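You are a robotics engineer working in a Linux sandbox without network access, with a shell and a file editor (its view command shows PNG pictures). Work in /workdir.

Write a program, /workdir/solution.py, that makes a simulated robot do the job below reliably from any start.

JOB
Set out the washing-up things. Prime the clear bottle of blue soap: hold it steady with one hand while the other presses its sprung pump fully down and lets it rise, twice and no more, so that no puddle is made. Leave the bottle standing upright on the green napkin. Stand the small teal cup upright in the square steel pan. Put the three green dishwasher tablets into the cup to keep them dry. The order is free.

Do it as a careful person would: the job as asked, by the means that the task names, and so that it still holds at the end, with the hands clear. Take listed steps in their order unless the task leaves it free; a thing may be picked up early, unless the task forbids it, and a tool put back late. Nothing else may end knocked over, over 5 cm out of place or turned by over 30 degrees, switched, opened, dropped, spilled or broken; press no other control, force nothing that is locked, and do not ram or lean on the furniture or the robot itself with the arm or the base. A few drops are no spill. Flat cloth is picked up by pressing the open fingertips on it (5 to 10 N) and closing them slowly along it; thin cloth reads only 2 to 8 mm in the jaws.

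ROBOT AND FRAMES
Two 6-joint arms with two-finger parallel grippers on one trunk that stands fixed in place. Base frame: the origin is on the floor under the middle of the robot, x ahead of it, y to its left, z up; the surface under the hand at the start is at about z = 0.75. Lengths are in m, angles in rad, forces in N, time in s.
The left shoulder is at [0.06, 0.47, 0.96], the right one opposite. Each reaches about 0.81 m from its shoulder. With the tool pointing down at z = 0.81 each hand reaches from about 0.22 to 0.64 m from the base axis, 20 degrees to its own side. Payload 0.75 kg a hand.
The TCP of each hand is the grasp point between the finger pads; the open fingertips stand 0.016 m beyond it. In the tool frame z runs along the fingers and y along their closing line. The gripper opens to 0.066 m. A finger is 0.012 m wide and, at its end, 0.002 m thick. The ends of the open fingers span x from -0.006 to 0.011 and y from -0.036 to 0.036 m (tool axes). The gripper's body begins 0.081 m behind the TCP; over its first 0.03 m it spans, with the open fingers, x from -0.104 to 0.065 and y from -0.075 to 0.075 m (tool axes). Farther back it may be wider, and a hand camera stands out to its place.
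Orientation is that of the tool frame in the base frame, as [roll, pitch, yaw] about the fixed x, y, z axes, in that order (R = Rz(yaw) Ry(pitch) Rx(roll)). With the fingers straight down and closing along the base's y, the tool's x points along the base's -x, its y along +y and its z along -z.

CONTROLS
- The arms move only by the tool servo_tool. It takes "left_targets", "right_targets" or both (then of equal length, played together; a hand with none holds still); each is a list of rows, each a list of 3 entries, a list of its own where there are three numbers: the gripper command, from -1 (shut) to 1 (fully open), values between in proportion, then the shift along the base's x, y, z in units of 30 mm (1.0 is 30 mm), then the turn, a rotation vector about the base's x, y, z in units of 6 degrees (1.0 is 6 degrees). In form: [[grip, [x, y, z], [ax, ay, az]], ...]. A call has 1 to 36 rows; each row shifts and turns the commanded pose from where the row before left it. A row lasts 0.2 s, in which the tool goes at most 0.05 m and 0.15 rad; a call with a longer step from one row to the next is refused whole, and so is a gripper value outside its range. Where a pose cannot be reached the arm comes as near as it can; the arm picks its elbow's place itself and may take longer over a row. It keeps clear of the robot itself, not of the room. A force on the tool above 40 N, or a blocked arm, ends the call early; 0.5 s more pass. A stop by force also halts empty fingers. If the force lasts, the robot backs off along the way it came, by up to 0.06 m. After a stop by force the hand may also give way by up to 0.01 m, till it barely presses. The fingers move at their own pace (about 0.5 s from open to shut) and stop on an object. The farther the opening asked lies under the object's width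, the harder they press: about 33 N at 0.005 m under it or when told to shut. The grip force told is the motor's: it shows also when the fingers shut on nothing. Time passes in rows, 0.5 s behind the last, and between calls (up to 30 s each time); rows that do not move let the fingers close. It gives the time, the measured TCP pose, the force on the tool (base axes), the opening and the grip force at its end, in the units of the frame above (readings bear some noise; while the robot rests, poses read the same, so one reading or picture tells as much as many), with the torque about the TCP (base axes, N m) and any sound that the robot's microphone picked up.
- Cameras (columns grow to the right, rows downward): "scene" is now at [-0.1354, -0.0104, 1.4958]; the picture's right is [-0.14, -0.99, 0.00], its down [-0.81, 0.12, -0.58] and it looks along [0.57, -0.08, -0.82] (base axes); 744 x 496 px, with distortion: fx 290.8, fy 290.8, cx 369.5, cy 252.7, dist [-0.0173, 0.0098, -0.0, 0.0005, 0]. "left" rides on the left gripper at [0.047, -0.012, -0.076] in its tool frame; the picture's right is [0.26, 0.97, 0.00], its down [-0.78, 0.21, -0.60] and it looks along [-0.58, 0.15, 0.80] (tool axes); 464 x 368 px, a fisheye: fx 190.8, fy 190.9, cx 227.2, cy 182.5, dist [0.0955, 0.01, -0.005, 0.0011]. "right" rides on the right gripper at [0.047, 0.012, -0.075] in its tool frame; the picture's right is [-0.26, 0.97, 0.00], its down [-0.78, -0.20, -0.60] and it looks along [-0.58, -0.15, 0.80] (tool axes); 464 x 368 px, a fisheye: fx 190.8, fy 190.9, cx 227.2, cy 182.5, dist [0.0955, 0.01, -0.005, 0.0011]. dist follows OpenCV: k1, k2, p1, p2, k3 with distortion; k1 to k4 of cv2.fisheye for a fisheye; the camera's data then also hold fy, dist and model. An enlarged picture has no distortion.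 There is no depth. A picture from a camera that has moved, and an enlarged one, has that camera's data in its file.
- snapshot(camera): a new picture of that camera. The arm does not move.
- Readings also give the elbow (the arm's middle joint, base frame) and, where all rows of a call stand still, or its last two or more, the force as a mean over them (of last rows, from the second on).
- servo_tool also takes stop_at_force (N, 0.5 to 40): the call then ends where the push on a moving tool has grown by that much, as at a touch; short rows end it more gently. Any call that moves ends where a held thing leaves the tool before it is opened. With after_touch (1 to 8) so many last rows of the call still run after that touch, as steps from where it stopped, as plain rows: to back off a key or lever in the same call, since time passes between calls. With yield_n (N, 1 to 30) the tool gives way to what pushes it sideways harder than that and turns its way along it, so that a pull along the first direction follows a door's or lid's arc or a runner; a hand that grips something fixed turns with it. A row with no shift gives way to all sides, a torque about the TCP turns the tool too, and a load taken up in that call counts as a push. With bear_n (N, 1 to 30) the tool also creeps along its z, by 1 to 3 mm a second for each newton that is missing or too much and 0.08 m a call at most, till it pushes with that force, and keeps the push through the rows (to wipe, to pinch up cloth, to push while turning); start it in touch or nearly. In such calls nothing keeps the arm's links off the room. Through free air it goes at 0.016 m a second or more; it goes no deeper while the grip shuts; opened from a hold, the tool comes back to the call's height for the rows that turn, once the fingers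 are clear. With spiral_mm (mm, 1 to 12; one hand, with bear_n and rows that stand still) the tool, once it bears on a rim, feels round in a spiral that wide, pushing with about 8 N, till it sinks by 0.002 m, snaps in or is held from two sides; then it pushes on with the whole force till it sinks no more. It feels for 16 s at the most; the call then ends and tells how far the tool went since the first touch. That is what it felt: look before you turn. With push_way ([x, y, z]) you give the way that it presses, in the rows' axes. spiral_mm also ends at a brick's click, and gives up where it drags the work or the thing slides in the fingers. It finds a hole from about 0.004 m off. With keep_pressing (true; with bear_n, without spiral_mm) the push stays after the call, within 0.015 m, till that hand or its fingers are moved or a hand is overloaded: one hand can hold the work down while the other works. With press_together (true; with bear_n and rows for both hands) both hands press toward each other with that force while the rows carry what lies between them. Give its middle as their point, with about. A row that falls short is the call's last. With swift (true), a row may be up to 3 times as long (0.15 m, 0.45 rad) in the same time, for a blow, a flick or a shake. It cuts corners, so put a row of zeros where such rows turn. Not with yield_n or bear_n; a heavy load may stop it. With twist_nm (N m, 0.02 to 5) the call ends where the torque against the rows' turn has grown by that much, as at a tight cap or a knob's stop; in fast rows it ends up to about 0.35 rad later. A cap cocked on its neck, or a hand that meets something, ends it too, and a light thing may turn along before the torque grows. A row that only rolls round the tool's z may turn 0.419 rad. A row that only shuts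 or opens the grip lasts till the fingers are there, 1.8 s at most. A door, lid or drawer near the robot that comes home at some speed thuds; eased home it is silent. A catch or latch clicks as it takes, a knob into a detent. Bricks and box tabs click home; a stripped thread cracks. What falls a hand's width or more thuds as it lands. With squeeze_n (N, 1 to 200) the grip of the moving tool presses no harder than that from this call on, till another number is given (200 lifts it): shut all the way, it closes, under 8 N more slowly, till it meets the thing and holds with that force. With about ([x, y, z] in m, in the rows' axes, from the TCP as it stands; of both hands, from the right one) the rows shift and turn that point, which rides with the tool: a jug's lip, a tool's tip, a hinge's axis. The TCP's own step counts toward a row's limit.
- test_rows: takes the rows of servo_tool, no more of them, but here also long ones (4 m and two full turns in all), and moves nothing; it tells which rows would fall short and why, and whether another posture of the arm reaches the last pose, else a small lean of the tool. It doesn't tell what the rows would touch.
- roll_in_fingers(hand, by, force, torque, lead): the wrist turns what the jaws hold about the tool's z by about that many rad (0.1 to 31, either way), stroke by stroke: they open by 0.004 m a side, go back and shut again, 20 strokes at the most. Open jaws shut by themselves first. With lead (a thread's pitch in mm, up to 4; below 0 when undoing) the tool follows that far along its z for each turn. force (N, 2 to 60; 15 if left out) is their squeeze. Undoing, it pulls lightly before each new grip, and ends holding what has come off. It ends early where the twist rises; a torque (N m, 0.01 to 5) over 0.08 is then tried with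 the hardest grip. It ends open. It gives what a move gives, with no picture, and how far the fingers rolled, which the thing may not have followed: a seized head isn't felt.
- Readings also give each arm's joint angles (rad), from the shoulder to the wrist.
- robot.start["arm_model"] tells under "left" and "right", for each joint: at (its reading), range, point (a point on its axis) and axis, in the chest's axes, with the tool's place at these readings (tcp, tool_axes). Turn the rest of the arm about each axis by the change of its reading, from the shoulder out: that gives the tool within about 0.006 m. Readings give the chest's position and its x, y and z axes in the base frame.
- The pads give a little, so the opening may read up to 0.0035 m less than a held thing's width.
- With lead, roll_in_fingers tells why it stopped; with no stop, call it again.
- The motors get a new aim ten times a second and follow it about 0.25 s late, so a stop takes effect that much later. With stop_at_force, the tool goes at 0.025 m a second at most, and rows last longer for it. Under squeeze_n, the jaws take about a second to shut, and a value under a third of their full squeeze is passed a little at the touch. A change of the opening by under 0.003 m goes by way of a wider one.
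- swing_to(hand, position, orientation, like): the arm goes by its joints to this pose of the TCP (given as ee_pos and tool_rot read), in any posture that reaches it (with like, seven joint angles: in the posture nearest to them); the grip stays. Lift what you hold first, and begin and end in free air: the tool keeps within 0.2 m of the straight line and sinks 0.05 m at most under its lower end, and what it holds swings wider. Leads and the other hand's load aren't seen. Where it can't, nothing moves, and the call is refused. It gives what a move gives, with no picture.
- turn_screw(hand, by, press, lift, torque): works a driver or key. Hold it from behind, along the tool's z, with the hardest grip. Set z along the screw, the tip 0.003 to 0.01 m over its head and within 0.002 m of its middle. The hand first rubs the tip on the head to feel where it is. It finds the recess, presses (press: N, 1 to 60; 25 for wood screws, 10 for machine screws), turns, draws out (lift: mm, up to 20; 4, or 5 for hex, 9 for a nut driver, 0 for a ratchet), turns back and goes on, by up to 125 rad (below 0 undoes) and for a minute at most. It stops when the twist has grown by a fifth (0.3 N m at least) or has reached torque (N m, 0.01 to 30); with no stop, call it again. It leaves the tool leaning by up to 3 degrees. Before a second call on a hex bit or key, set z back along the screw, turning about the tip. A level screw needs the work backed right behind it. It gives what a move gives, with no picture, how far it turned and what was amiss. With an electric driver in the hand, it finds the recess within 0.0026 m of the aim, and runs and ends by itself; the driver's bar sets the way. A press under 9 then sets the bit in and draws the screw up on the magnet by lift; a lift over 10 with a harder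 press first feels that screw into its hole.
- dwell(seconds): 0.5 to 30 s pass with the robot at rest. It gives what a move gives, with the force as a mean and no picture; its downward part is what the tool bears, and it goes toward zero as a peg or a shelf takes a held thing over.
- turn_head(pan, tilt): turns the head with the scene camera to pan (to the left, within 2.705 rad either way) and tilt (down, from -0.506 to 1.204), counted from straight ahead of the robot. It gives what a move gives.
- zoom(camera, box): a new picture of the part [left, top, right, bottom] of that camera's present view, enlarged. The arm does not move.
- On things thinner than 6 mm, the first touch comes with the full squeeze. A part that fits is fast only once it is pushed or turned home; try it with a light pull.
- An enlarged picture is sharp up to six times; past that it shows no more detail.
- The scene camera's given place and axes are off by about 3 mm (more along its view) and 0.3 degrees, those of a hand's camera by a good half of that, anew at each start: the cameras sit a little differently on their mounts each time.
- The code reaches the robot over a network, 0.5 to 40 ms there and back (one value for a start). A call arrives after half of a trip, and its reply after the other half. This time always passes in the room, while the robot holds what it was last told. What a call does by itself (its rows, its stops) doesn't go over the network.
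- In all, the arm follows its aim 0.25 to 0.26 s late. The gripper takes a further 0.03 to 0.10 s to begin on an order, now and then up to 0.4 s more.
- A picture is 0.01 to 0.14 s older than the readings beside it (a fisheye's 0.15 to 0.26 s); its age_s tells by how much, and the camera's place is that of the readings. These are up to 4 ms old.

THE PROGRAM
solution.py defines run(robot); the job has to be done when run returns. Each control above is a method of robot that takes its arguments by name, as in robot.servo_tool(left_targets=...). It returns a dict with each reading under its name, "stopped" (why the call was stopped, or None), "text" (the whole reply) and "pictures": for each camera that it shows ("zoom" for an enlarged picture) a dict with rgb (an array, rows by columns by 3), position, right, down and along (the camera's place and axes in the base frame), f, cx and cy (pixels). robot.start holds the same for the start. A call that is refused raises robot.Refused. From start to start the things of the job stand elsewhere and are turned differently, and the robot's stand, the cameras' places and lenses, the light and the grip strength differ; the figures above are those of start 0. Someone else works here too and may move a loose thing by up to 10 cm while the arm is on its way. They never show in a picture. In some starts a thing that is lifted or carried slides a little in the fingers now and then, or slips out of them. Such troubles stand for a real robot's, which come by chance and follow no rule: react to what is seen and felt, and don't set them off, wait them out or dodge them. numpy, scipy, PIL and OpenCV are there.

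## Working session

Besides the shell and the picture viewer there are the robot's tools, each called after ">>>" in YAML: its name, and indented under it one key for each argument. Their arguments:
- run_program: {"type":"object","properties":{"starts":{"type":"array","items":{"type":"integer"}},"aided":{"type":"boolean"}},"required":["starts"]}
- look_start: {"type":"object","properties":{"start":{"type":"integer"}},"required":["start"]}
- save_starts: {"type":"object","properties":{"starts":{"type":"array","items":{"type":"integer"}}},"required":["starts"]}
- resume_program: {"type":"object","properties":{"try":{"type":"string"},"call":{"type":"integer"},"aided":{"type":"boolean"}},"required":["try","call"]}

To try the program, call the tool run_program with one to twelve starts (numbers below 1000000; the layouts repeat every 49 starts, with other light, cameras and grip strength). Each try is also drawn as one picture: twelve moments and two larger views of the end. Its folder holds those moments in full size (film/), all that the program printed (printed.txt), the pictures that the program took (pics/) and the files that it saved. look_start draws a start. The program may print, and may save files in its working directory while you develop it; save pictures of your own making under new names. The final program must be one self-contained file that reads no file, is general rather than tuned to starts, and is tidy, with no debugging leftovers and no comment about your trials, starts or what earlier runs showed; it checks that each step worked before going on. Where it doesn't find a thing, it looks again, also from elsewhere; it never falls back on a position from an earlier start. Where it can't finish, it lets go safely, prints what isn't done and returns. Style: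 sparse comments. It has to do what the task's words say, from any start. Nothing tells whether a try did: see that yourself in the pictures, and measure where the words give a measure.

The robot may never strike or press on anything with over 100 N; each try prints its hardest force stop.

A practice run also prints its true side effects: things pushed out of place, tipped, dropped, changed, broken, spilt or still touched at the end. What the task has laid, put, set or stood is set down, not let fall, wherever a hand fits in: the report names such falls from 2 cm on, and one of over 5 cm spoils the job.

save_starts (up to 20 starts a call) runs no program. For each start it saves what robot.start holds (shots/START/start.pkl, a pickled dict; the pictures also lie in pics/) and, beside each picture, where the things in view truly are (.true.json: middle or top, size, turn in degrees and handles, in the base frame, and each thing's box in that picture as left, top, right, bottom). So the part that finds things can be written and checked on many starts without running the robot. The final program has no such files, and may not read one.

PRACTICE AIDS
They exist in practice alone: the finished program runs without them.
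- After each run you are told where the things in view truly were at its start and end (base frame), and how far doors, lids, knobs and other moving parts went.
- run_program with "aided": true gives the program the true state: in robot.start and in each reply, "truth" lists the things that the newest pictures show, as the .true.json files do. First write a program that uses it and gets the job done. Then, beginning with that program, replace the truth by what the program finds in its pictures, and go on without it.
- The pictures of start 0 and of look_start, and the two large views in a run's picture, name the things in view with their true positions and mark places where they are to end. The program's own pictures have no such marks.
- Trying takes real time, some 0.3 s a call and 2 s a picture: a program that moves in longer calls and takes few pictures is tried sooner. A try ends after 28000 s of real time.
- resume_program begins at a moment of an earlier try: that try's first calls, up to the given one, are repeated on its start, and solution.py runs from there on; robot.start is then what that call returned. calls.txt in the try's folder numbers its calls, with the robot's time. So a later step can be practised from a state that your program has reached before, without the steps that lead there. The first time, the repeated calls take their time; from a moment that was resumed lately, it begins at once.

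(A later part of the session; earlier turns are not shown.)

```bash
cd /workdir; ls; ls src dev runs; wc -l src/*.py; cat src/a_core.py
```

```text
dev
pics
runs
shots
solution.py
src
start0
dev:
an1.py
dbg.py
e1.py
e10.py
e11.py
e12.py
e13.py
e2.py
e3.py
e4.py
e5.py
e6.py
e7.py
e8.py
e9.py
geo.py
geo2.py
geo3.py
geo4.py
lib0.py
m0.png
m12.png
m24.png
m36.png
mont.py
plan_test.py
pnp.py
show.py
summ.py
t1.py
v.png
v1.png
vis0.py

runs:
004_start0
005_start0
006_start0
007_start0
008_start0
008_start5
009_start0
010_start0
011_start0
012_start0
013_start0
014_start0
015_start0
016_start0
017_start0

src:
a_core.py
b_plan.py
  517 src/a_core.py
  241 src/b_plan.py
  758 total
"""Prime the soap bottle, stand it on the napkin, put the tablets in the cup and the cup in the pan."""
from collections import namedtuple
from functools import lru_cache
from itertools import product

import cv2
import numpy as np
from scipy.ndimage import map_coordinates
from scipy.spatial import cKDTree
from scipy.spatial.transform import Rotation

TABLE = 0.75
UP = np.array([0.0, 0.0, 1.0])
DEG = np.pi / 180


class Trouble(Exception):
    """A step did not work out; the caller looks again and retries."""


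def norm(v):
    return float(np.linalg.norm(v))


def wrap(angle, period=2 * np.pi):
    return (angle + period / 2) % period - period / 2


def level(azimuth):
    return np.array([np.cos(azimuth), np.sin(azimuth), 0.0])


def bearing(v):
    return float(np.arctan2(v[1], v[0]))


def at_height(p, z):
    return np.array([p[0], p[1], z])


def turn(vector):
    return Rotation.from_rotvec(vector).as_matrix()


def turn_of(R):
    return Rotation.from_matrix(R).as_rotvec()


def about(axis, angle):
    c, s = np.cos(angle), np.sin(angle)
    i, j = (axis + 1) % 3, (axis + 2) % 3
    R = np.eye(3)
    R[i, i], R[i, j], R[j, i], R[j, j] = c, -s, s, c
    return R


# ---------------------------------------------------------------- arms

SHOULDER = {"left": np.array([0.06, 0.47, 0.96]), "right": np.array([0.06, -0.47, 0.96])}
MIRROR = {"left": -1, "right": 1}
UPPER_ARM, FOREARM, HAND, ELBOW_BEND = 0.3059, 0.3, 0.1998, 0.1974
JOINT_LOW = np.array([-3.05, -1.81, 0.04, -3.05, -1.83, -3.05])
JOINT_HIGH = np.array([3.05, 1.22, 3.10, 3.05, 2.19, 3.05])
FRICTION_LAG = np.array([0.0035, 0.019, 0.010, 0.006, 0.006, 0.006])
LEVEL_TOOL = np.array([[0.0, 0.0, 1.0], [0.0, 1.0, 0.0], [-1.0, 0.0, 0.0]])
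OPEN = 0.066
TIP = np.array([0.004, 0.0, 0.0155])


def tool(azimuth, pitch, roll=0.0):
    """Fingers along the azimuth, pitched down from level; with roll pi the camera is on top."""
    return about(2, azimuth) @ about(1, pitch) @ LEVEL_TOOL @ about(2, roll)


def forward(side, q):
    s = MIRROR[side]
    upper, fore = q[1] + ELBOW_BEND, q[1] + q[2]
    waist = about(2, s * q[0])
    wrist = waist @ [UPPER_ARM * np.sin(upper) + FOREARM * np.sin(fore), 0,
                     UPPER_ARM * np.cos(upper) + FOREARM * np.cos(fore)]
    R = waist @ about(1, fore - np.pi / 2) @ about(0, s * q[3]) @ about(1, q[4]) @ about(0, s * q[5]) @ LEVEL_TOOL
    return SHOULDER[side] + wrist + HAND * R[:, 2], R


def stretch(side, p, R):
    return norm(p - HAND * R[:, 2] - SHOULDER[side])


def inverse(side, p, R, bend):
    """Joint angles for a tool pose, with the wrist bent down (+1) or up (-1)."""
    s = MIRROR[side]
    w = p - HAND * R[:, 2] - SHOULDER[side]
    span = min(norm(w), UPPER_ARM + FOREARM - 1e-4)
    slope = np.arctan2(np.hypot(w[0], w[1]), w[2])
    upper = slope - np.arccos((UPPER_ARM ** 2 + span ** 2 - FOREARM ** 2) / (2 * UPPER_ARM * span))
    fore = slope + np.arccos((FOREARM ** 2 + span ** 2 - UPPER_ARM ** 2) / (2 * FOREARM * span))
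    M = (about(2, bearing(w)) @ about(1, fore - np.pi / 2)).T @ R @ LEVEL_TOOL.T
    return np.array([s * bearing(w), upper - ELBOW_BEND, fore - upper + ELBOW_BEND,
                     s * np.arctan2(bend * M[1, 0], -bend * M[2, 0]), bend * np.arccos(np.clip(M[0, 0], -1, 1)),
                     s * np.arctan2(bend * M[0, 1], bend * M[0, 2])])


def finger(width, sign, *sections):
    """Points round a finger at some distances from its tip, in tool axes."""
    return np.array([[x, sign * (width / 2 + y), TIP[2] - d] for d in sections
                     for x in np.linspace(-0.0006 - 0.36 * d, 0.0089 + 0.205 * d, 3)
                     for y in (0.09 * d, 0.0025 + 0.4 * d)])


class Arm:
    def __init__(self, rig, side):
        self.rig, self.side = rig, side
        self.lag = np.zeros(6)
        self.opening = OPEN
        self.mount = np.zeros(3)

    def read(self, name):
        return np.array(self.rig.now[f"{self.side}_{name}"], float)

    @property
    def p(self):
        return self.read("ee_pos")

    @property
    def R(self):
        return Rotation.from_euler("xyz", self.read("tool_rot")).as_matrix()

    @property
    def q(self):
        return np.delete(self.read("joint angles"), 2)

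    @property
    def bend(self):
        return 1 if self.q[4] > 0 else -1

    @property
    def width(self):
        return float(self.read("grip_width"))

    def send(self, rows, **options):
        """Play rows, and keep track of where each joint stands within its friction play."""
        before = self.q
        p, R = forward(self.side, before + self.lag)
        for _, shift, spin in rows:
            p, R = p + 0.03 * np.array(shift), turn(6 * DEG * np.array(spin)) @ R
        stopped = self.rig.call("servo_tool", **{self.side + "_targets": rows}, **options)["stopped"]
        play = wrap(inverse(self.side, p, R, self.bend) - self.q)
        self.lag = np.zeros(6) if stopped else np.clip(play, -FRICTION_LAG, FRICTION_LAG)
        return stopped

    def row(self, shift=(0, 0, 0), spin=(0, 0, 0)):
        grip = float(np.clip(2 * self.opening / OPEN - 1, -1, 1))
        return [grip, [float(v) / 0.03 for v in shift], [float(v) / (6 * DEG) for v in spin]]

    def move(self, p, R=None, step=0.024, **options):
        """Go in a straight line, leading each joint by its friction lag. Gives the reason of a stop."""
        p0, R0 = self.p, self.R
        spin = np.zeros(3) if R is None else turn_of(R @ R0.T)
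        count = int(np.ceil(max(norm(p - p0) / step, norm(spin) / 0.1, 1)))
        q, lag = inverse(self.side, p0, R0, self.bend), self.lag
        aim = forward(self.side, q + lag)
        rows = []
        for t in np.arange(1, count + 1) / count:
            q, before = inverse(self.side, p0 + t * (p - p0), turn(t * spin) @ R0, self.bend), q
            change = wrap(q - before)
            lag = np.where(np.abs(change) > 0.002 / count, np.sign(change) * FRICTION_LAG, lag)
            aim, last = forward(self.side, q + lag), aim
            shift, twist = aim[0] - last[0], turn_of(aim[1] @ last[1].T)
            parts = int(np.ceil(max(norm(shift) / 0.045, norm(twist) / 0.14, 1)))
            rows += [self.row(shift / parts, twist / parts)] * parts
        for i in range(0, len(rows), 36):
            stopped = self.send(rows[i:i + 36], **options)
            if stopped:
                return stopped
        self.lag = lag
        return None

    def go(self, p, R=None, step=0.024, within=None):
        """A move through free air, repeated until the reading is close enough."""
        R = self.R if R is None else R
        for _ in range(3):
            stopped = self.move(p, R, step)
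            if stopped:
                raise Trouble(f"the {self.side} arm was stopped: {stopped}")
            if within is None or norm(self.p - p) < within:
                return

    def swing(self, goal):
        """Go by the joints to these angles, in short stretches so that the way is known."""
        start = self.q
        count = int(np.abs(goal - start).max() / 1.2) + 1
        for t in np.arange(1, count + 1) / count:
            q = start + t * (goal - start)
            p, R = forward(self.side, q)
            reply = self.rig.call("swing_to", hand=self.side, position=p.tolist(), like=np.insert(q, 2, 0).tolist(),
                                  orientation=Rotation.from_matrix(R).as_euler("xyz").tolist())
            if reply["stopped"]:
                raise Trouble(f"the {self.side} arm was stopped: {reply['stopped']}")
        self.lag = np.sign(goal - start) * FRICTION_LAG

    def press(self, force, seconds=2.0, **options):
        """Creep straight down until the tool bears with this force."""
        return self.send([self.row()] * round(seconds / 0.2), bear_n=force, push_way=[0, 0, -1], **options)

    def rise(self, height):
        """Lift by at least this much, also when the command lies below the tool after a push."""
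        goal = self.p[2] + height
        for _ in range(6):
            missing = goal - self.p[2]
            if missing < 0.002:
                return
            self.send([self.row(UP * (missing + 0.004) / 3)] * 3)

    def jaws(self, opening, **options):
        self.opening = opening
        self.send([self.row()], **options)
        return self.width

    def look(self, target, radius):
        """An enlarged picture of a ball round the target, with the fingers masked out."""
        view = self.rig.zoom(self.side, self.camera(), target, radius)
        view.position = view.position - self.R @ self.mount
        for sign in (-1, 1):
            view.hide(finger(self.width, sign, 0, 0.06) @ self.R.T + self.p)
        return view

    def camera(self):
        start = self.rig.start
        view = View(start["pictures"][self.side])
        R = self.R @ Rotation.from_euler("xyz", start[self.side + "_tool_rot"]).as_matrix().T
        view.position = self.p + R @ (view.position - start[self.side + "_ee_pos"])
        view.axes = R @ view.axes
        return view

    def find_mount(self):
        """The camera sits a little off its given place; the fingertips in its picture show how far."""
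        view = self.rig.zoom(self.side, self.camera(), self.p + self.R @ TIP, 0.055)

        def shape(x):
            return [Part((finger(self.width, sign, *span) + x) @ self.R.T + self.p, feature, hiders)
                    for span, feature, pair in (((0, 0.045), "black", ([2], [3])), ((0.044, 0.05), None, ([], [])))
                    for sign, hiders in zip((1, -1), pair)]

        x, quality = fit(view, shape, np.zeros(3), [0.002] * 3, (14, 8, 4, 2))
        if quality > 0.5 and norm(x) < 0.007:
            self.mount = x


class Rig:
    def __init__(self, robot):
        self.robot = robot
        self.start = robot.start
        self.now = dict(robot.start)
        self.scene = View(robot.start["pictures"]["scene"])
        self.left, self.right = Arm(self, "left"), Arm(self, "right")

    def call(self, name, **arguments):
        try:
            reply = getattr(self.robot, name)(**arguments)
        except self.robot.Refused as refusal:
            raise Trouble(f"{name} was refused: {refusal}") from None
        self.now.update(reply)
        return reply

    def zoom(self, name, camera, target, radius):
        ball = np.vstack([np.eye(3), -np.eye(3)]) @ camera.axes.T * radius + target
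        return self.enlarge(name, camera, ball[[0, 1, 3, 4]])

    def enlarge(self, name, camera, points):
        uv = camera.project(points)
        low = np.clip(uv.min(0), 0, camera.size - 40)
        high = np.clip(uv.max(0), low + 30, camera.size - 1)
        return View(self.call("zoom", camera=name, box=[int(v) for v in (*low, *high)])["pictures"]["zoom"])


# ---------------------------------------------------------------- pictures

Part = namedtuple("Part", "points feature hiders", defaults=(None, ()))


class View:
    def __init__(self, picture):
        self.rgb = np.asarray(picture["rgb"], np.float32)
        self.size = np.array(self.rgb.shape[1::-1])
        self.position = np.array(picture["position"], float)
        u, _, v = np.linalg.svd(np.column_stack([picture[k] for k in ("right", "down", "along")]))
        self.axes = u @ v
        self.f = np.array([picture["f"], picture.get("fy", picture["f"])])
        self.centre = np.array([picture["cx"], picture["cy"]])
        self.model, self.dist = picture.get("model"), picture.get("dist")
        self.hidden = np.zeros(self.rgb.shape[:2], np.uint8)
        self.features = {}

    def project(self, points):
        x, y, z = ((np.atleast_2d(points) - self.position) @ self.axes).T
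        if self.model == "fisheye":
            r = np.hypot(x, y) + 1e-12
            angle = np.arctan2(r, z)
            scale = angle * np.polyval([*self.dist[::-1], 1], angle ** 2) / r
        else:
            scale = 1 / np.maximum(z, 0.005)
            if self.model:
                scale = scale * np.polyval([self.dist[1], self.dist[0], 1], (x * x + y * y) * scale ** 2)
        return np.column_stack([x * scale, y * scale]) * self.f + self.centre

    def on_plane(self, uv, z):
        """Where pixels of an enlarged picture meet the level plane at z."""
        uv = np.atleast_2d(uv)
        rays = np.column_stack([(uv - self.centre) / self.f, np.ones(len(uv))]) @ self.axes.T
        return self.position + rays * ((z - self.position[2]) / rays[:, 2:])

    def pixels(self, length, at):
        return length * self.f[0] / max((at - self.position) @ self.axes[:, 2], 0.02)

    def hide(self, points):
        hull = cv2.convexHull(np.round(self.project(points)).astype(np.int32))
        cv2.fillConvexPoly(self.hidden, hull, 1)
        cv2.polylines(self.hidden, [hull], True, 1, 9)

    def shows(self, uv):
        x, y = np.clip(np.round(uv).astype(int), 0, self.size - 1).T
        return (uv > 3).all(1) & (uv < self.size - 4).all(1) & (self.hidden[y, x] == 0)

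    def feature(self, name):
        if name not in self.features:
            self.features[name] = cv2.GaussianBlur(colour(self.rgb, name), (0, 0), 0.8)
        return self.features[name]


def colour(rgb, name):
    """How much each pixel looks like the named surface."""
    r, g, b = np.moveaxis(rgb, -1, 0)
    total = r + g + b + 30
    if name == "white":
        return 0.5 * np.log(np.minimum(np.minimum(r, g), b) + 40)
    if name == "black":
        return -0.5 * np.log(np.maximum(np.maximum(r, g), b) + 40)
    if name == "blue":
        return 2 * (b - np.maximum(r, g)) / total
    if name == "teal":
        return np.minimum((g + b - 2 * r) / total, 0.25)
    if name == "green":
        return 2 * (2 * g - r - b) / total
    if name == "tablet":
        return np.minimum(2 * (2 * g - r - b) / total, 0.3) + 0.3 * np.log(g + 40)
    raise ValueError(name)


def sample(image, uv):
    return map_coordinates(image, [uv[..., 1], uv[..., 0]], order=1, mode="nearest")


def outline(view, parts, index, gap):
    """Evenly spaced visible points on a convex part's outline: corner pairs, shares, pixels and normals."""
    uv = view.project(parts[index].points)
    a = cv2.convexHull(uv.astype(np.float32), returnPoints=False).ravel()
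    b = np.roll(a, -1)
    side = uv[b] - uv[a]
    length = np.hypot(*side.T) + 1e-9
    end = np.cumsum(length)
    along = np.arange(gap / 2, end[-1], max(gap, end[-1] / 400))
    k = np.searchsorted(end, along)
    share = (1 - (end[k] - along) / length[k])[:, None]
    pixel = uv[a[k]] + share * side[k]
    normal = side[k][:, ::-1] * [1, -1] / length[k, None]
    normal *= np.sign(np.sum((pixel - uv[a].mean(0)) * normal))
    keep = view.shows(pixel)
    for hider in parts[index].hiders:
        hull = cv2.convexHull(view.project(parts[hider].points).astype(np.float32))
        keep &= np.array([cv2.pointPolygonTest(hull, tuple(map(float, p)), True) < -3 for p in pixel], bool)
    return a[k][keep], b[k][keep], share[keep], pixel[keep], normal[keep]


def edges(image, pixel, normal, reach):
    """How far along each normal the image steps down most, and whether it clearly does."""
    offset = np.arange(-reach - 1.5, reach + 1.6, 0.5)
    line = pixel[:, None] + offset[:, None] * normal[:, None]
    aside = (normal[:, ::-1] * [1.5, -1.5])[:, None]
    profile = (sample(image, line) + sample(image, line + aside) + sample(image, line - aside)) / 3
    drop, offset = profile[:, :-4] - profile[:, 4:], offset[2:-2]
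    peak = (drop[:, 1:-1] >= drop[:, :-2]) & (drop[:, 1:-1] > drop[:, 2:])
    score = np.where(peak, drop[:, 1:-1], 0) * np.exp(-0.5 * (offset[1:-1] / reach) ** 2)
    rows, k = np.arange(len(pixel)), score.argmax(1) + 1
    before, here, after = drop[rows, k - 1], drop[rows, k], drop[rows, k + 1]
    distance = offset[k] + 0.25 * (before - after) / np.minimum(before - 2 * here + after, -1e-9)
    return distance, (score.max(1) > 0) & (here > 0.03)


def fit(view, shape, x0, sigma, reaches=(10, 6, 3, 2), gap=4):
    """Fit the outlines of shape(x) to the picture. Gives x and the share of the outline that was found."""
    x0, sigma = np.array(x0, float), np.array(sigma, float)
    x = x0.copy()
    for reach in reaches:
        parts, found, total = shape(x), [], 0
        for i, part in enumerate(parts):
            if part.feature:
                a, b, share, pixel, normal = outline(view, parts, i, gap)
                total += len(a)
                if len(a):
                    distance, ok = edges(view.feature(part.feature), pixel, normal, reach)
                    found.append((i, a[ok], b[ok], share[ok], normal[ok], (pixel + distance[:, None] * normal)[ok]))
        if sum(len(f[1]) for f in found) < 8:
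            return x, 0.0

        def misfit(y):
            now = shape(y)
            return np.concatenate([
                np.sum((view.project(now[i].points[a] * (1 - share) + now[i].points[b] * share) - edge) * normal, 1)
                for i, a, b, share, normal, edge in found])

        for _ in range(4):
            r = misfit(x)
            J = np.column_stack([(misfit(x + 0.01 * e) - r) / 0.01 for e in np.diag(sigma)])
            weight = 1 / (1 + (r / max(0.7, reach / 4)) ** 2) / 9
            H = J.T @ (J * weight[:, None]) + np.eye(len(x))
            x = x - sigma * np.linalg.solve(H, J.T @ (weight * r) + (x - x0) / sigma)
    return x, float(np.sum(np.abs(misfit(x)) < 1.5) / total)


def search(view, parts, reach, depths=(1,)):
    """The shift of the parts, up to reach across the view, that lays their outlines best on the picture."""
    middle = parts[0].points.mean(0)
    span = int(min(view.pixels(reach, middle), 150)) // 2 * 2 + 2
    shifts = np.arange(-span, span + 1, 2)
    nearness = 1 - 0.15 * (shifts[:, None] ** 2 + shifts ** 2) / span ** 2
    slopes = {name: [np.pad(g * (view.hidden == 0), span) for g in np.gradient(cv2.GaussianBlur(view.feature(name), (0, 0), 2))]
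              for name in {part.feature for part in parts} - {None}}
    best = (-1, np.zeros(3))
    for depth in depths:
        away = (middle - view.position) * (depth - 1)
        moved = [part._replace(points=part.points + away) for part in parts]
        score, count = np.zeros(nearness.shape), 10
        for i, part in enumerate(moved):
            if part.feature:
                pixel, normal = outline(view, moved, i, 6)[3:]
                for (x, y), (nx, ny) in zip(np.round(pixel).astype(int), normal):
                    gy, gx = (g[y:y + 2 * span + 1:2, x:x + 2 * span + 1:2] for g in slopes[part.feature])
                    score += np.clip(-(gx * nx + gy * ny) - 0.5 * np.abs(gx * ny - gy * nx), 0, 0.02)
                count += len(pixel)
        score *= nearness / count
        if score.max() > best[0]:
            row, column = np.unravel_index(score.argmax(), score.shape)
            across = view.axes[:, :2] @ shifts[[column, row]] / view.pixels(1, middle + away)
            best = (score.max(), away + across)
    return best[1]


def locate(view, shape, x0, sigma, reach, depths=(0.9, 0.95, 1, 1.05, 1.1)):
    x = np.array(x0, float)
    x[:3] += search(view, shape(x), reach, depths)
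    return fit(view, shape, x, sigma)


# ---------------------------------------------------------------- the things
# A pose is [x, y, z, lean about x, lean about y, yaw] of the collar's middle, the cup's rim or a tablet's top.

COLLAR_Z, BOTTLE_RADIUS, BOTTLE_TOP, PUMP_TOP, STROKE = 0.144, 0.039, 0.013, 0.05, 0.013
CUP_HEIGHT, CUP_RADIUS, CUP_BORE = 0.075, 0.0317, 0.0285
TABLET = np.array([0.036, 0.026, 0.016])
PAN_HALF, PAN_HEIGHT = 0.1, 0.045


def ring(radius, z):
    angle = np.arange(40) * np.pi / 20
    return np.column_stack([radius * np.cos(angle), radius * np.sin(angle), np.full(40, z)])


def drum(radius, low, high):
    return np.vstack([ring(radius, low), ring(radius, high)])


def rounded(a, b, radius, z):
    angle = ((np.arange(4)[:, None] + np.linspace(0, 1, 5)) * np.pi / 2).ravel()
    corner = np.repeat([[1, 1], [-1, 1], [-1, -1], [1, -1]], 5, 0) * [a - radius, b - radius]
    return np.column_stack([corner + radius * np.column_stack([np.cos(angle), np.sin(angle)]), np.full(20, z)])


def lean(x):
    return turn([x[3], x[4], 0])


def placed(parts, x):
    R = lean(x) @ about(2, x[5])
    return [part._replace(points=part.points @ R.T + x[:3]) for part in parts]


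def pose(p, yaw=0.0):
    return np.array([*p, 0, 0, yaw], float)


NOZZLE = np.vstack([ring(0.0055, 0.02), ring(0.0045, 0.061)])[:, [2, 0, 1]] + [0, 0, 0.038]
BOTTLE_PARTS = [Part(drum(0.031, -0.008, 0.009), "white", [1, 4, 6]),
                Part(drum(0.021, 0.031, 0.0475), "white", [0, 2, 4, 6]),
                Part(drum(0.0186, 0.0478, 0.0488), "black"),
                Part(drum(0.0367, -0.1405, -0.0805), "blue", [0, 1, 6]),
                Part(drum(0.011, 0.009, 0.031)),
                Part(ring(0.031, 0.009), "white", [1, 4, 6]),
                Part(NOZZLE)]
CUP_PARTS = [Part(np.vstack([ring(CUP_RADIUS - 0.001, 0), ring(CUP_RADIUS, -0.002),
                             ring(0.0278, -0.072), ring(0.026, -CUP_HEIGHT)]), "teal")]
TABLET_PARTS = [Part(np.vstack([rounded(0.0165, 0.0115, 0.002, 0), rounded(0.018, 0.0129, 0.003, -0.0025),
                                rounded(0.018, 0.0129, 0.003, -0.007)]), "tablet")]


def bottle_shape(x):
    """A seventh number is how far the pump is down."""
    down = x[6] * UP if len(x) > 6 else 0
    return placed([part._replace(points=part.points - down) if i in (1, 2, 6) else part
                   for i, part in enumerate(BOTTLE_PARTS)], x)


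def cup_shape(x):
    return placed(CUP_PARTS, x)


def tablet_shape(x):
    return placed(TABLET_PARTS, x)
```

```bash
cd /workdir; cat src/b_plan.py; cat dev/plan_test.py; cat dev/dbg.py; cat dev/e13.py
```

```text
# ---------------------------------------------------------------- planning

def block(low, high):
    axes = [np.linspace(a, b, int((b - a) / 0.02) + 2) for a, b in zip(low, high)]
    return np.stack(np.meshgrid(*axes), -1).reshape(-1, 3)


HAND_BODY = np.vstack([block([-0.022, -0.075, -0.111], [0.022, 0.075, -0.081]),
                       block([-0.104, -0.025, -0.111], [-0.03, 0.025, -0.081]),
                       block([-0.125, -0.035, -0.2], [0.035, 0.035, -0.125]),
                       block([0.03, -0.027, -0.095], [0.065, 0.027, -0.06])])


@lru_cache(maxsize=None)
def fingers(width):
    return np.vstack([finger(width, sign, *np.arange(0, 0.09, 0.007)) for sign in (1, -1)])


def hand(p, R, width=OPEN):
    return np.vstack([fingers(round(width, 3)), HAND_BODY]) @ R.T + p


def posture(side, p, R):
    """How hard a pose is to hold, and the easiest joint angles for it; None when out of reach."""
    reach, options = stretch(side, p, R), []
    for bend in (1, -1) if reach < 0.592 else ():
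        q = inverse(side, p, R, bend)
        margin = min(*(q - JOINT_LOW), *(JOINT_HIGH - q), abs(q[4]) - 0.15)
        if margin > 0.12:
            options.append((max(0, reach - 0.55) / 0.03 + 3 * max(0, 0.5 - margin) + 0.05 * norm(q[3:]), q))
    return min(options, key=lambda option: option[0], default=None)


def within_reach(side, p, R):
    while stretch(side, p, R) > 0.585 and norm((p - SHOULDER[side])[:2]) > 0.3:
        p = p - 0.003 * level(bearing(p - SHOULDER[side]))
    return p


def post_gap(points, centre, radius, top):
    return np.maximum(np.hypot(*(points[:, :2] - centre[:2]).T) - radius, points[:, 2] - top)


def nozzle_gap(points, bottle, down=0.0):
    x, y, z = ((points - bottle[:3]) @ about(2, bottle[5])).T
    return np.sqrt((x - np.clip(x, 0.02, 0.058)) ** 2 + y ** 2 + (z - np.clip(z, 0.038 - down, 0.038)) ** 2) - 0.0055


class Layout:
    """Poses of the things, None for one that is not in sight, and the best place on the napkin."""

    def __init__(self):
        self.bottle = self.cup = self.pan = self.napkin = None
        self.tablets = []

    def clearance(self, points, skip=None):
        """The least distance from the points to the robot's own deck and to all things but one."""
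        gaps = [np.maximum(points[:, 0] - 0.15, points[:, 2] - 0.835)]
        if self.bottle is not None and self.bottle is not skip:
            gaps += [post_gap(points, self.bottle, BOTTLE_RADIUS, self.bottle[2] + BOTTLE_TOP),
                     post_gap(points, self.bottle, 0.021, self.bottle[2] + PUMP_TOP), nozzle_gap(points, self.bottle)]
        if self.cup is not None and self.cup is not skip:
            gaps.append(post_gap(points, self.cup, CUP_RADIUS, self.cup[2]))
        if self.pan is not None:
            inside = np.abs((points - self.pan[:3]) @ about(2, self.pan[5]))[:, :2].max(1)
            gaps.append(np.maximum(np.abs(inside - PAN_HALF + 0.005) - 0.005, points[:, 2] - self.pan[2]))
        for tablet in self.tablets:
            if tablet is not skip:
                local = (points - tablet[:3]) @ about(2, tablet[5])
                gaps.append(np.maximum((np.abs(local[:, :2]) - TABLET[:2] / 2).max(1), local[:, 2]))
        return min(gap.min() for gap in gaps)

    def room(self, side, p, R, width, skip=None):
        """Clearance of a hand; only its fingers may come near the table."""
        return min(self.clearance(hand(p, R, width), skip), (HAND_BODY @ R[2]).min() + p[2] - TABLE - 0.01)

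    def passable(self, side, stops, width, skip=None, margin=0.012):
        """Whether a hand can go straight from pose to pose, within its joints' ranges and clear of things."""
        start = posture(side, *stops[0])
        if start is None:
            return False
        q = start[1]
        for (p0, R0), (p1, R1) in zip(stops, stops[1:]):
            spin = turn_of(R1 @ R0.T)
            count = int(max(norm(p1 - p0) / 0.025, norm(spin) / 0.15)) + 1
            for t in np.arange(1, count + 1) / count:
                p, R = p0 + t * (p1 - p0), turn(t * spin) @ R0
                q, before = inverse(side, p, R, np.sign(q[4])), q
                if (stretch(side, p, R) > 0.595 or np.abs(q - before).max() > 0.7 or abs(q[4]) < 0.2
                        or (q < JOINT_LOW + 0.08).any() or (q > JOINT_HIGH - 0.08).any()
                        or self.room(side, p, R, width, skip) < margin):
                    return False
        return True

    def in_pan(self, p):
        return self.pan is not None and np.abs((p - self.pan[:3]) @ about(2, self.pan[5]))[:2].max() < PAN_HALF

    def free_spots(self, radius, skip):
        """Places on the table between the arms with so much room round them."""
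        spots = (np.array([x, y, TABLE]) for x in np.arange(0.24, 0.5, 0.02) for y in np.arange(-0.1, 0.3, 0.02))
        return [p for p in spots if not self.in_pan(p) and self.clearance(p[None], skip) > radius]


class Grip(namedtuple("Grip", "side R offset width")):
    """A hand's attitude and opening, with its fingertips at an offset from a thing."""

    def pose(self, thing, shift=0.0):
        return thing[:3] + lean(thing) @ (self.offset + shift - self.R @ TIP), lean(thing) @ self.R

    def turned(self, angle):
        return self._replace(R=about(2, angle) @ self.R, offset=about(2, angle) @ self.offset)

    def cost(self, layout, thing, skip, margin):
        """Strain and tightness of this grip, infinite if it cannot be had."""
        p, R = self.pose(thing)
        strain = posture(self.side, p, R)
        room = layout.room(self.side, p, R, self.width, skip) if strain else -1
        return strain[0] + 100 * max(0, 0.02 - room) if room > margin else np.inf


def cheapest(options):
    """The options that have a finite cost as their first entry, in order and without it."""
    return [option[1:] for option in sorted((o for o in options if np.isfinite(o[0])), key=lambda o: o[0])]


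def outward(side, p):
    return bearing(p - SHOULDER[side])


def degrees(*values):
    return np.radians(values)


def plan_priming(layout):
    """One hand's open fingers bear on the bottle's shoulder, clear of the nozzle; the other's shut tips press."""
    bottle, pairs = layout.bottle, []
    for holder, presser in (("right", "left"), ("left", "right")):
        pushes = []
        for aside, pitch in product(np.radians(range(-45, 46, 15)), degrees(35, 45, 55, 65)):
            push = Grip(presser, tool(outward(presser, bottle[:3]) + aside, pitch), (PUMP_TOP - 0.004) * UP, 0.0)
            p, R = push.pose(bottle)
            if nozzle_gap(HAND_BODY @ R.T + p, bottle).min() > 0.012:
                cost = push.cost(layout, bottle, bottle, 0.012) + abs(aside) + 2 * abs(pitch - 55 * DEG)
                pushes.append((cost, cost, push, hand(p, R, 0.0)))
        for aside in np.radians(range(-65, 66, 5)):
            azimuth = outward(holder, bottle[:3]) + aside
            hold = Grip(holder, tool(azimuth, 27 * DEG, np.pi), (BOTTLE_TOP + 0.006) * UP - 0.008 * level(azimuth), 0.058)
            p, R = hold.pose(bottle)
            gap = min(nozzle_gap(hand(p + slide * level(azimuth), R, hold.width), bottle, STROKE).min()
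                      for slide in (-0.006, 0.008))
            cost = hold.cost(layout, bottle, bottle, 0.012) + abs(abs(aside) - 25 * DEG) + 300 * max(0, 0.012 - gap)
            if gap > 0.004 and np.isfinite(cost):
                body = cKDTree(hand(p, R, hold.width))
                for push_cost, push, points in cheapest(pushes):
                    apart = body.query(points[points[:, 2] > bottle[2] + 0.065])[0].min()
                    if apart > 0.028:
                        pairs.append((cost + push_cost + 100 * max(0, 0.05 - apart), hold, push))
    return next(iter(cheapest(pairs)), None)


def bottle_grips(layout, side):
    """The fingers take the pump's head from two sides, with their tips under it and next to the shoulder."""
    bottle, options = layout.bottle, []
    for angle, pitch in product(np.radians(range(0, 360, 10)), degrees(40, 50, 60, 70, 80, 90, 100, 110, 120, 130)):
        R = tool(bottle[5] + angle, pitch)
        height = BOTTLE_TOP + 0.003 + 0.005 * abs(np.cos(pitch))
        grip = Grip(side, R, height * UP + (0.033 - height) / np.tan(pitch) * level(bottle[5] + angle), OPEN)
        cost = grip.cost(layout, bottle, bottle, 0.012)
        if np.isfinite(cost):
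            p, R = grip.pose(bottle)
            gap = min(nozzle_gap(hand(p, R, width), bottle).min() for width in (0.038, 0.052, OPEN))
            if gap > 0.004 and layout.clearance(HAND_BODY @ R.T + p) > 0.01:
                options.append((cost + 300 * max(0, 0.012 - gap) + 1.5 * abs(pitch - 80 * DEG), grip))
    return [grip for grip, in cheapest(options)]


def bottle_way(layout, goal):
    """The bottle's shortest low way to the goal: how high to lift it, and the places to pass."""
    start = at_height(layout.bottle, TABLE)
    sideways = level(bearing(goal - start) + np.pi / 2)
    vias = [[]] + [[start + t * (goal - start) + aside * sideways]
                   for aside in (0.03, -0.03, 0.06, -0.06, 0.1, -0.1) for t in (0.5, 0.25, 0.0, -0.15)]
    for lift in (0.016, 0.03):
        low = (lift - 0.012) * UP
        need = min(BOTTLE_RADIUS + 0.02, flat_gap(layout, start + low) - 0.002)
        for via in vias:
            stops = [start, *via, goal]
            if all(flat_gap(layout, p + low) > need for a, b in zip(stops, stops[1:]) for p in np.linspace(a, b, 20)):
                return lift, via
    return CUP_HEIGHT + 0.02, []


def flat_gap(layout, p):
    """How far round a point, at its height, there is nothing but the bottle."""
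    for radius in np.arange(0.03, 0.065, 0.002):
        if layout.clearance(ring(radius, 0) + p, layout.bottle) < 0.001:
            return radius
    return 0.065


def plan_carry(layout, thing, grips, goals, lift, via=(), turns=np.radians(range(-120, 121, 15))):
    """The first grip that can take the thing to one of the goals: that grip, the goal and the turn on the way."""
    for grip in grips:
        first, options = grip.pose(thing, lift * UP), []
        for rank, goal in enumerate(goals):
            for angle in turns:
                cost = grip.turned(angle).cost(layout, pose(goal), thing, 0.012) + 0.5 * abs(angle) + 0.3 * rank
                options.append((cost, goal, angle))
        for goal, angle in cheapest(options)[:12]:
            stops = [grip.pose(thing), first] + [grip.turned(angle * (i + 1) / (len(via) + 1)).pose(pose(at_height(p, goal[2])), lift * UP)
                                                 for i, p in enumerate([*via, goal])]
            if layout.passable(grip.side, stops, grip.width, thing, 0.002):
                return grip, goal, angle
    return None


def tablet_grips(layout, tablet):
    """Grips on a tablet, best first: the left hand's across its width, which fit into the cup, then the others."""
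    options = []
    for side, quarter, tip, gap in product(("left", "right"), range(4), range(-40, 41, 10), (0.018, 0.012)):
        R = tool(tablet[5] + quarter * np.pi / 2, (90 + tip) * DEG)
        grip = Grip(side, R, -0.007 * UP, TABLET[1 - quarter % 2] + gap)
        cost = grip.cost(layout, tablet, tablet, 0.004) + 0.04 * abs(tip) + (gap < 0.015)
        options.append((cost + 10 * (not fits_cup(grip)), cost + 10 * (not fits_cup(grip)), grip))
    return cheapest(options)


def fits_cup(grip):
    return grip.side == "left" and grip.width < TABLET[0] + 0.01


def cup_grips(layout):
    """One finger inside the cup and one outside."""
    options = []
    for angle, tip, inner in product(np.radians(range(0, 360, 20)), (0, 10, -10, 20, -20, 30), (1, -1)):
        R = tool(angle, (90 + tip) * DEG)
        grip = Grip("left", R, inner * (CUP_RADIUS - 0.002) * level(angle + np.pi / 2) - 0.014 * UP, 0.02)
        options.append((grip.cost(layout, layout.cup, layout.cup, 0.01) + 0.05 * abs(tip), grip))
    return [grip for grip, in cheapest(options)]
import json,glob,time,sys
exec(open('/workdir/src/a_core.py').read()+open('/workdir/src/b_plan.py').read())
np.set_printoptions(precision=2, suppress=True, linewidth=200)
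def from_truth(items):
    L=Layout()
    for t in items:
        n=t['name']
        if n=='hand soap bottle': L.bottle=pose(at_height(t['centre'],TABLE+COLLAR_Z),t['yaw']*DEG-np.pi/2)
        if n=='brush cup': L.cup=pose(at_height(t['centre'],t['foot_top_z'][1]))
        if n=='cake pan': L.pan=pose(at_height(t['centre'],TABLE+PAN_HEIGHT),t['yaw']*DEG)
        if n=='green napkin': L.napkin=at_height(t['centre'],TABLE)
        if n=='dishwasher tablet' and all(norm(k[:2]-t['centre'][:2])>0.005 for k in L.tablets): L.tablets.append(pose(at_height(t['centre'],t['foot_top_z'][1]),t['yaw']*DEG))
    return L
def layout(s):
    items=[]
    for f in glob.glob(f'/workdir/shots/{s}/pics/*.true.json'):
        d=json.load(open(f)); items+=d if isinstance(d,list) else d.get('things',d)
    L=from_truth(items)
    if L.pan is None: L.pan=pose(at_height(L.napkin+[0.03,0.4,0],0.795))
    if L.cup is None: L.cup=pose(at_height(L.napkin+[-0.12,0.51,0],0.825))
    return L
def desc(g,p):
    z=g.R[:,2]; return f"{g.side[0]} d{wrap(bearing(z)-outward(g.side,p[:3]))/DEG:4.0f} p{np.degrees(np.arcsin(-z[2])):3.0f}"
if __name__=='__main__':
  for s in range(49):
    L=layout(s); t0=time.time()
    if L.bottle is None: print(s,'nobottle'); continue
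    pr=plan_priming(L); t1=time.time()
    gs=bottle_grips(L,'right'); goal=at_height(L.napkin,L.bottle[2]); lift,via=bottle_way(L,L.napkin)
    c=plan_carry(L,L.bottle,gs,[goal],lift,via); t2=time.time()
    B=L.bottle; L.bottle=pose(goal,0)
    tb=[]
    while L.tablets:
        o=[(tablet_grips(L,t),i) for i,t in enumerate(L.tablets)]; o=[(g[0][0],g[0][1],i) for g,i in o if g]
        if not o: tb.append('NONE'); break
        cst,g,i=min(o,key=lambda a:a[0]); tb.append(f'{cst:.1f}'); L.tablets.pop(i)
    t3=time.time()
    cg=cup_grips(L); u=level(outward('left',L.pan[:3]))
    cc=plan_carry(L,L.cup,cg,[at_height(L.pan[:3]-k*u,TABLE+0.004+CUP_HEIGHT) for k in (0,0.015,0.03,0.045)],0.062); t4=time.time()
    print(s,B[:2],'%4.0f'%(wrap(B[5])/DEG),'|',pr and desc(pr[0],B)+' / '+desc(pr[1],B),'|',c and desc(c[0],B)+' t%4.0f'%(c[2]/DEG),lift,len(via),'|',tb,'|',cc and desc(cc[0],L.cup)+' %.0f'%(1000*norm(cc[1][:2]-L.pan[:2])),'| %.1f %.1f %.1f %.1f'%(t1-t0,t2-t1,t3-t2,t4-t3))


# ---- dev only
import pickle as _pk
np.set_printoptions(precision=1, suppress=True, linewidth=200)
_N = [0]
def shot(view, parts, name):
    im = np.ascontiguousarray(view.rgb[:, :, ::-1]).astype(np.uint8)
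    for part in parts:
        hull = cv2.convexHull(view.project(part.points).astype(np.float32))[:, 0]
        cv2.polylines(im, [np.round(hull * 16).astype(np.int32)], True, (0, 0, 255) if part.feature else (0, 255, 255), 1, cv2.LINE_AA, 4)
    _N[0] += 1
    cv2.imwrite(f'd{_N[0]:03d}_{name}.jpg', im)
def truth(rig, name):
    return [t for t in rig.now.get('truth', []) if t['name'] == name]
def mm(v): return np.round(np.asarray(v) * 1000, 1)
def run(robot):
    rig = Rig(robot); L, Rr = rig.left, rig.right
    t = truth(rig, 'hand soap bottle')[0]
    B = pose(at_height(t['centre'], TABLE + COLLAR_Z), t['yaw'] * DEG - np.pi / 2)
    Rr.go(np.array([0.30, -0.3, 1.1]), tool(0.6, np.pi / 2))
    L.go(np.array([0.28, 0.40, 1.1]), tool(-0.3, np.pi / 2))
    Rr.find_mount(); L.find_mount(); print('mount', mm(Rr.mount))
    az = bearing(B[:3] - SHOULDER['right']) + 25 * DEG
    R = tool(az, 27 * DEG, np.pi); u = level(az); n = level(az + np.pi / 2)
    Rr.swing(B[:3] - 0.12 * u + 0.13 * UP, R, -1)
    x = B.copy(); Rw = R
    LOW = np.array([-0.0006, 0, 0.0155])
    def tb():
        return [(t['centre'], t.get('tilt'), t['yaw']) for t in truth(rig, 'hand soap bottle')], [t['now'] for t in truth(rig, 'hand soap pump')]
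    def rel(x):
        return mm((Rr.p + Rr.R @ LOW - x[:3]) @ lean(x) @ about(2, az))
    def see(x, tag='b'):
        v = Rr.look(x[:3] + 0.0 * UP, 0.08)
        if tag == 'b': x, q = locate(v, bottle_shape, x, [.01, .01, .01, .07, .07, 1e-4], 0.02)
        else: x, q = max((fit(v, bottle_shape, np.r_[x[:6], d], [.005, .005, .005, .03, .03, 1e-4, 0.01], (14, 8, 4, 2)) for d in (0, 0.0065, 0.013)), key=lambda f: f[1])
        shot(v, bottle_shape(x), tag)
        print(tag, 'rel', rel(x), 'roll', round(np.degrees((lean(x).T @ Rr.R)[2, 1]), 1), mm(x[6:]), round(q, 2), 'w', mm(Rr.width), rig.now['right_gripper_force'], 'F', Rr.read('force'), 'T', np.round(100 * Rr.read('torque') @ Rr.R), tb())
        return x
    Rr.opening = 0.062
    for s, h in ((0.07, 0.05), (0.02, 0.03), (0.008, 0.021)):
        Rr.go(x[:3] - s * u + h * UP - Rw @ LOW, Rw, step=0.012, within=0.0015)
        x = see(x); Rw = lean(x) @ R
    Rr.move(x[:3] - 0.008 * u + 0.014 * UP - Rw @ LOW, Rw, step=0.012); x = see(x, 'near')
    Rr.send([Rr.row()] * 8, bear_n=15, push_way=[0, 0, -1], keep_pressing=True); print(rig.now['text']); x = see(x, 'bear')
    Rr.opening = 0.058
    Rr.send([Rr.row()] * 8, bear_n=15, push_way=[0, 0, -1], keep_pressing=True); x = see(x, 'bear2')
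    L.jaws(0.0)
    azl = bearing(B[:3] - SHOULDER['left']); R = tool(azl, 55 * DEG)
    y = B.copy()
    for dz in (0.07, 0.03, 0.012):
        goal = y[:3] + (PUMP_TOP + dz) * UP - R @ TIP
        L.move(goal, R)
        v = L.look(y[:3] + 0.02 * UP, 0.07)
        y, q = locate(v, bottle_shape, y, [.01, .01, .01, .07, .07, 1e-4], 0.025)
        print('left sees', mm(L.p - goal), mm(y[:3] - B[:3]), y[3:5] / DEG, q); shot(v, bottle_shape(y), 'l')
    top = y[:3] + PUMP_TOP * UP - R @ TIP
    for force in (6, 12, 18):
        L.move(top + 0.004 * UP, R); print('L', mm(L.p - top), L.read('force'))
        t0 = rig.now['time']
        st = L.send([L.row()] * 10, bear_n=force, push_way=[0, 0, -1], keep_pressing=True)
        print(force, 'L', mm(L.p - top), L.read('force'), st, rig.now['time'] - t0)
        x = see(x, 'press')
        L.send([L.row([0, 0, 0.008])] * 6)
        print('L', mm(L.p - top), L.read('force'))
        x = see(x, 'up')
    rig.enlarge('scene', rig.scene, B[:3] + np.array([[.15, .15, 0], [-.15, -.15, 0], [.15, -.15, 0], [-.15, .15, 0]]))
```

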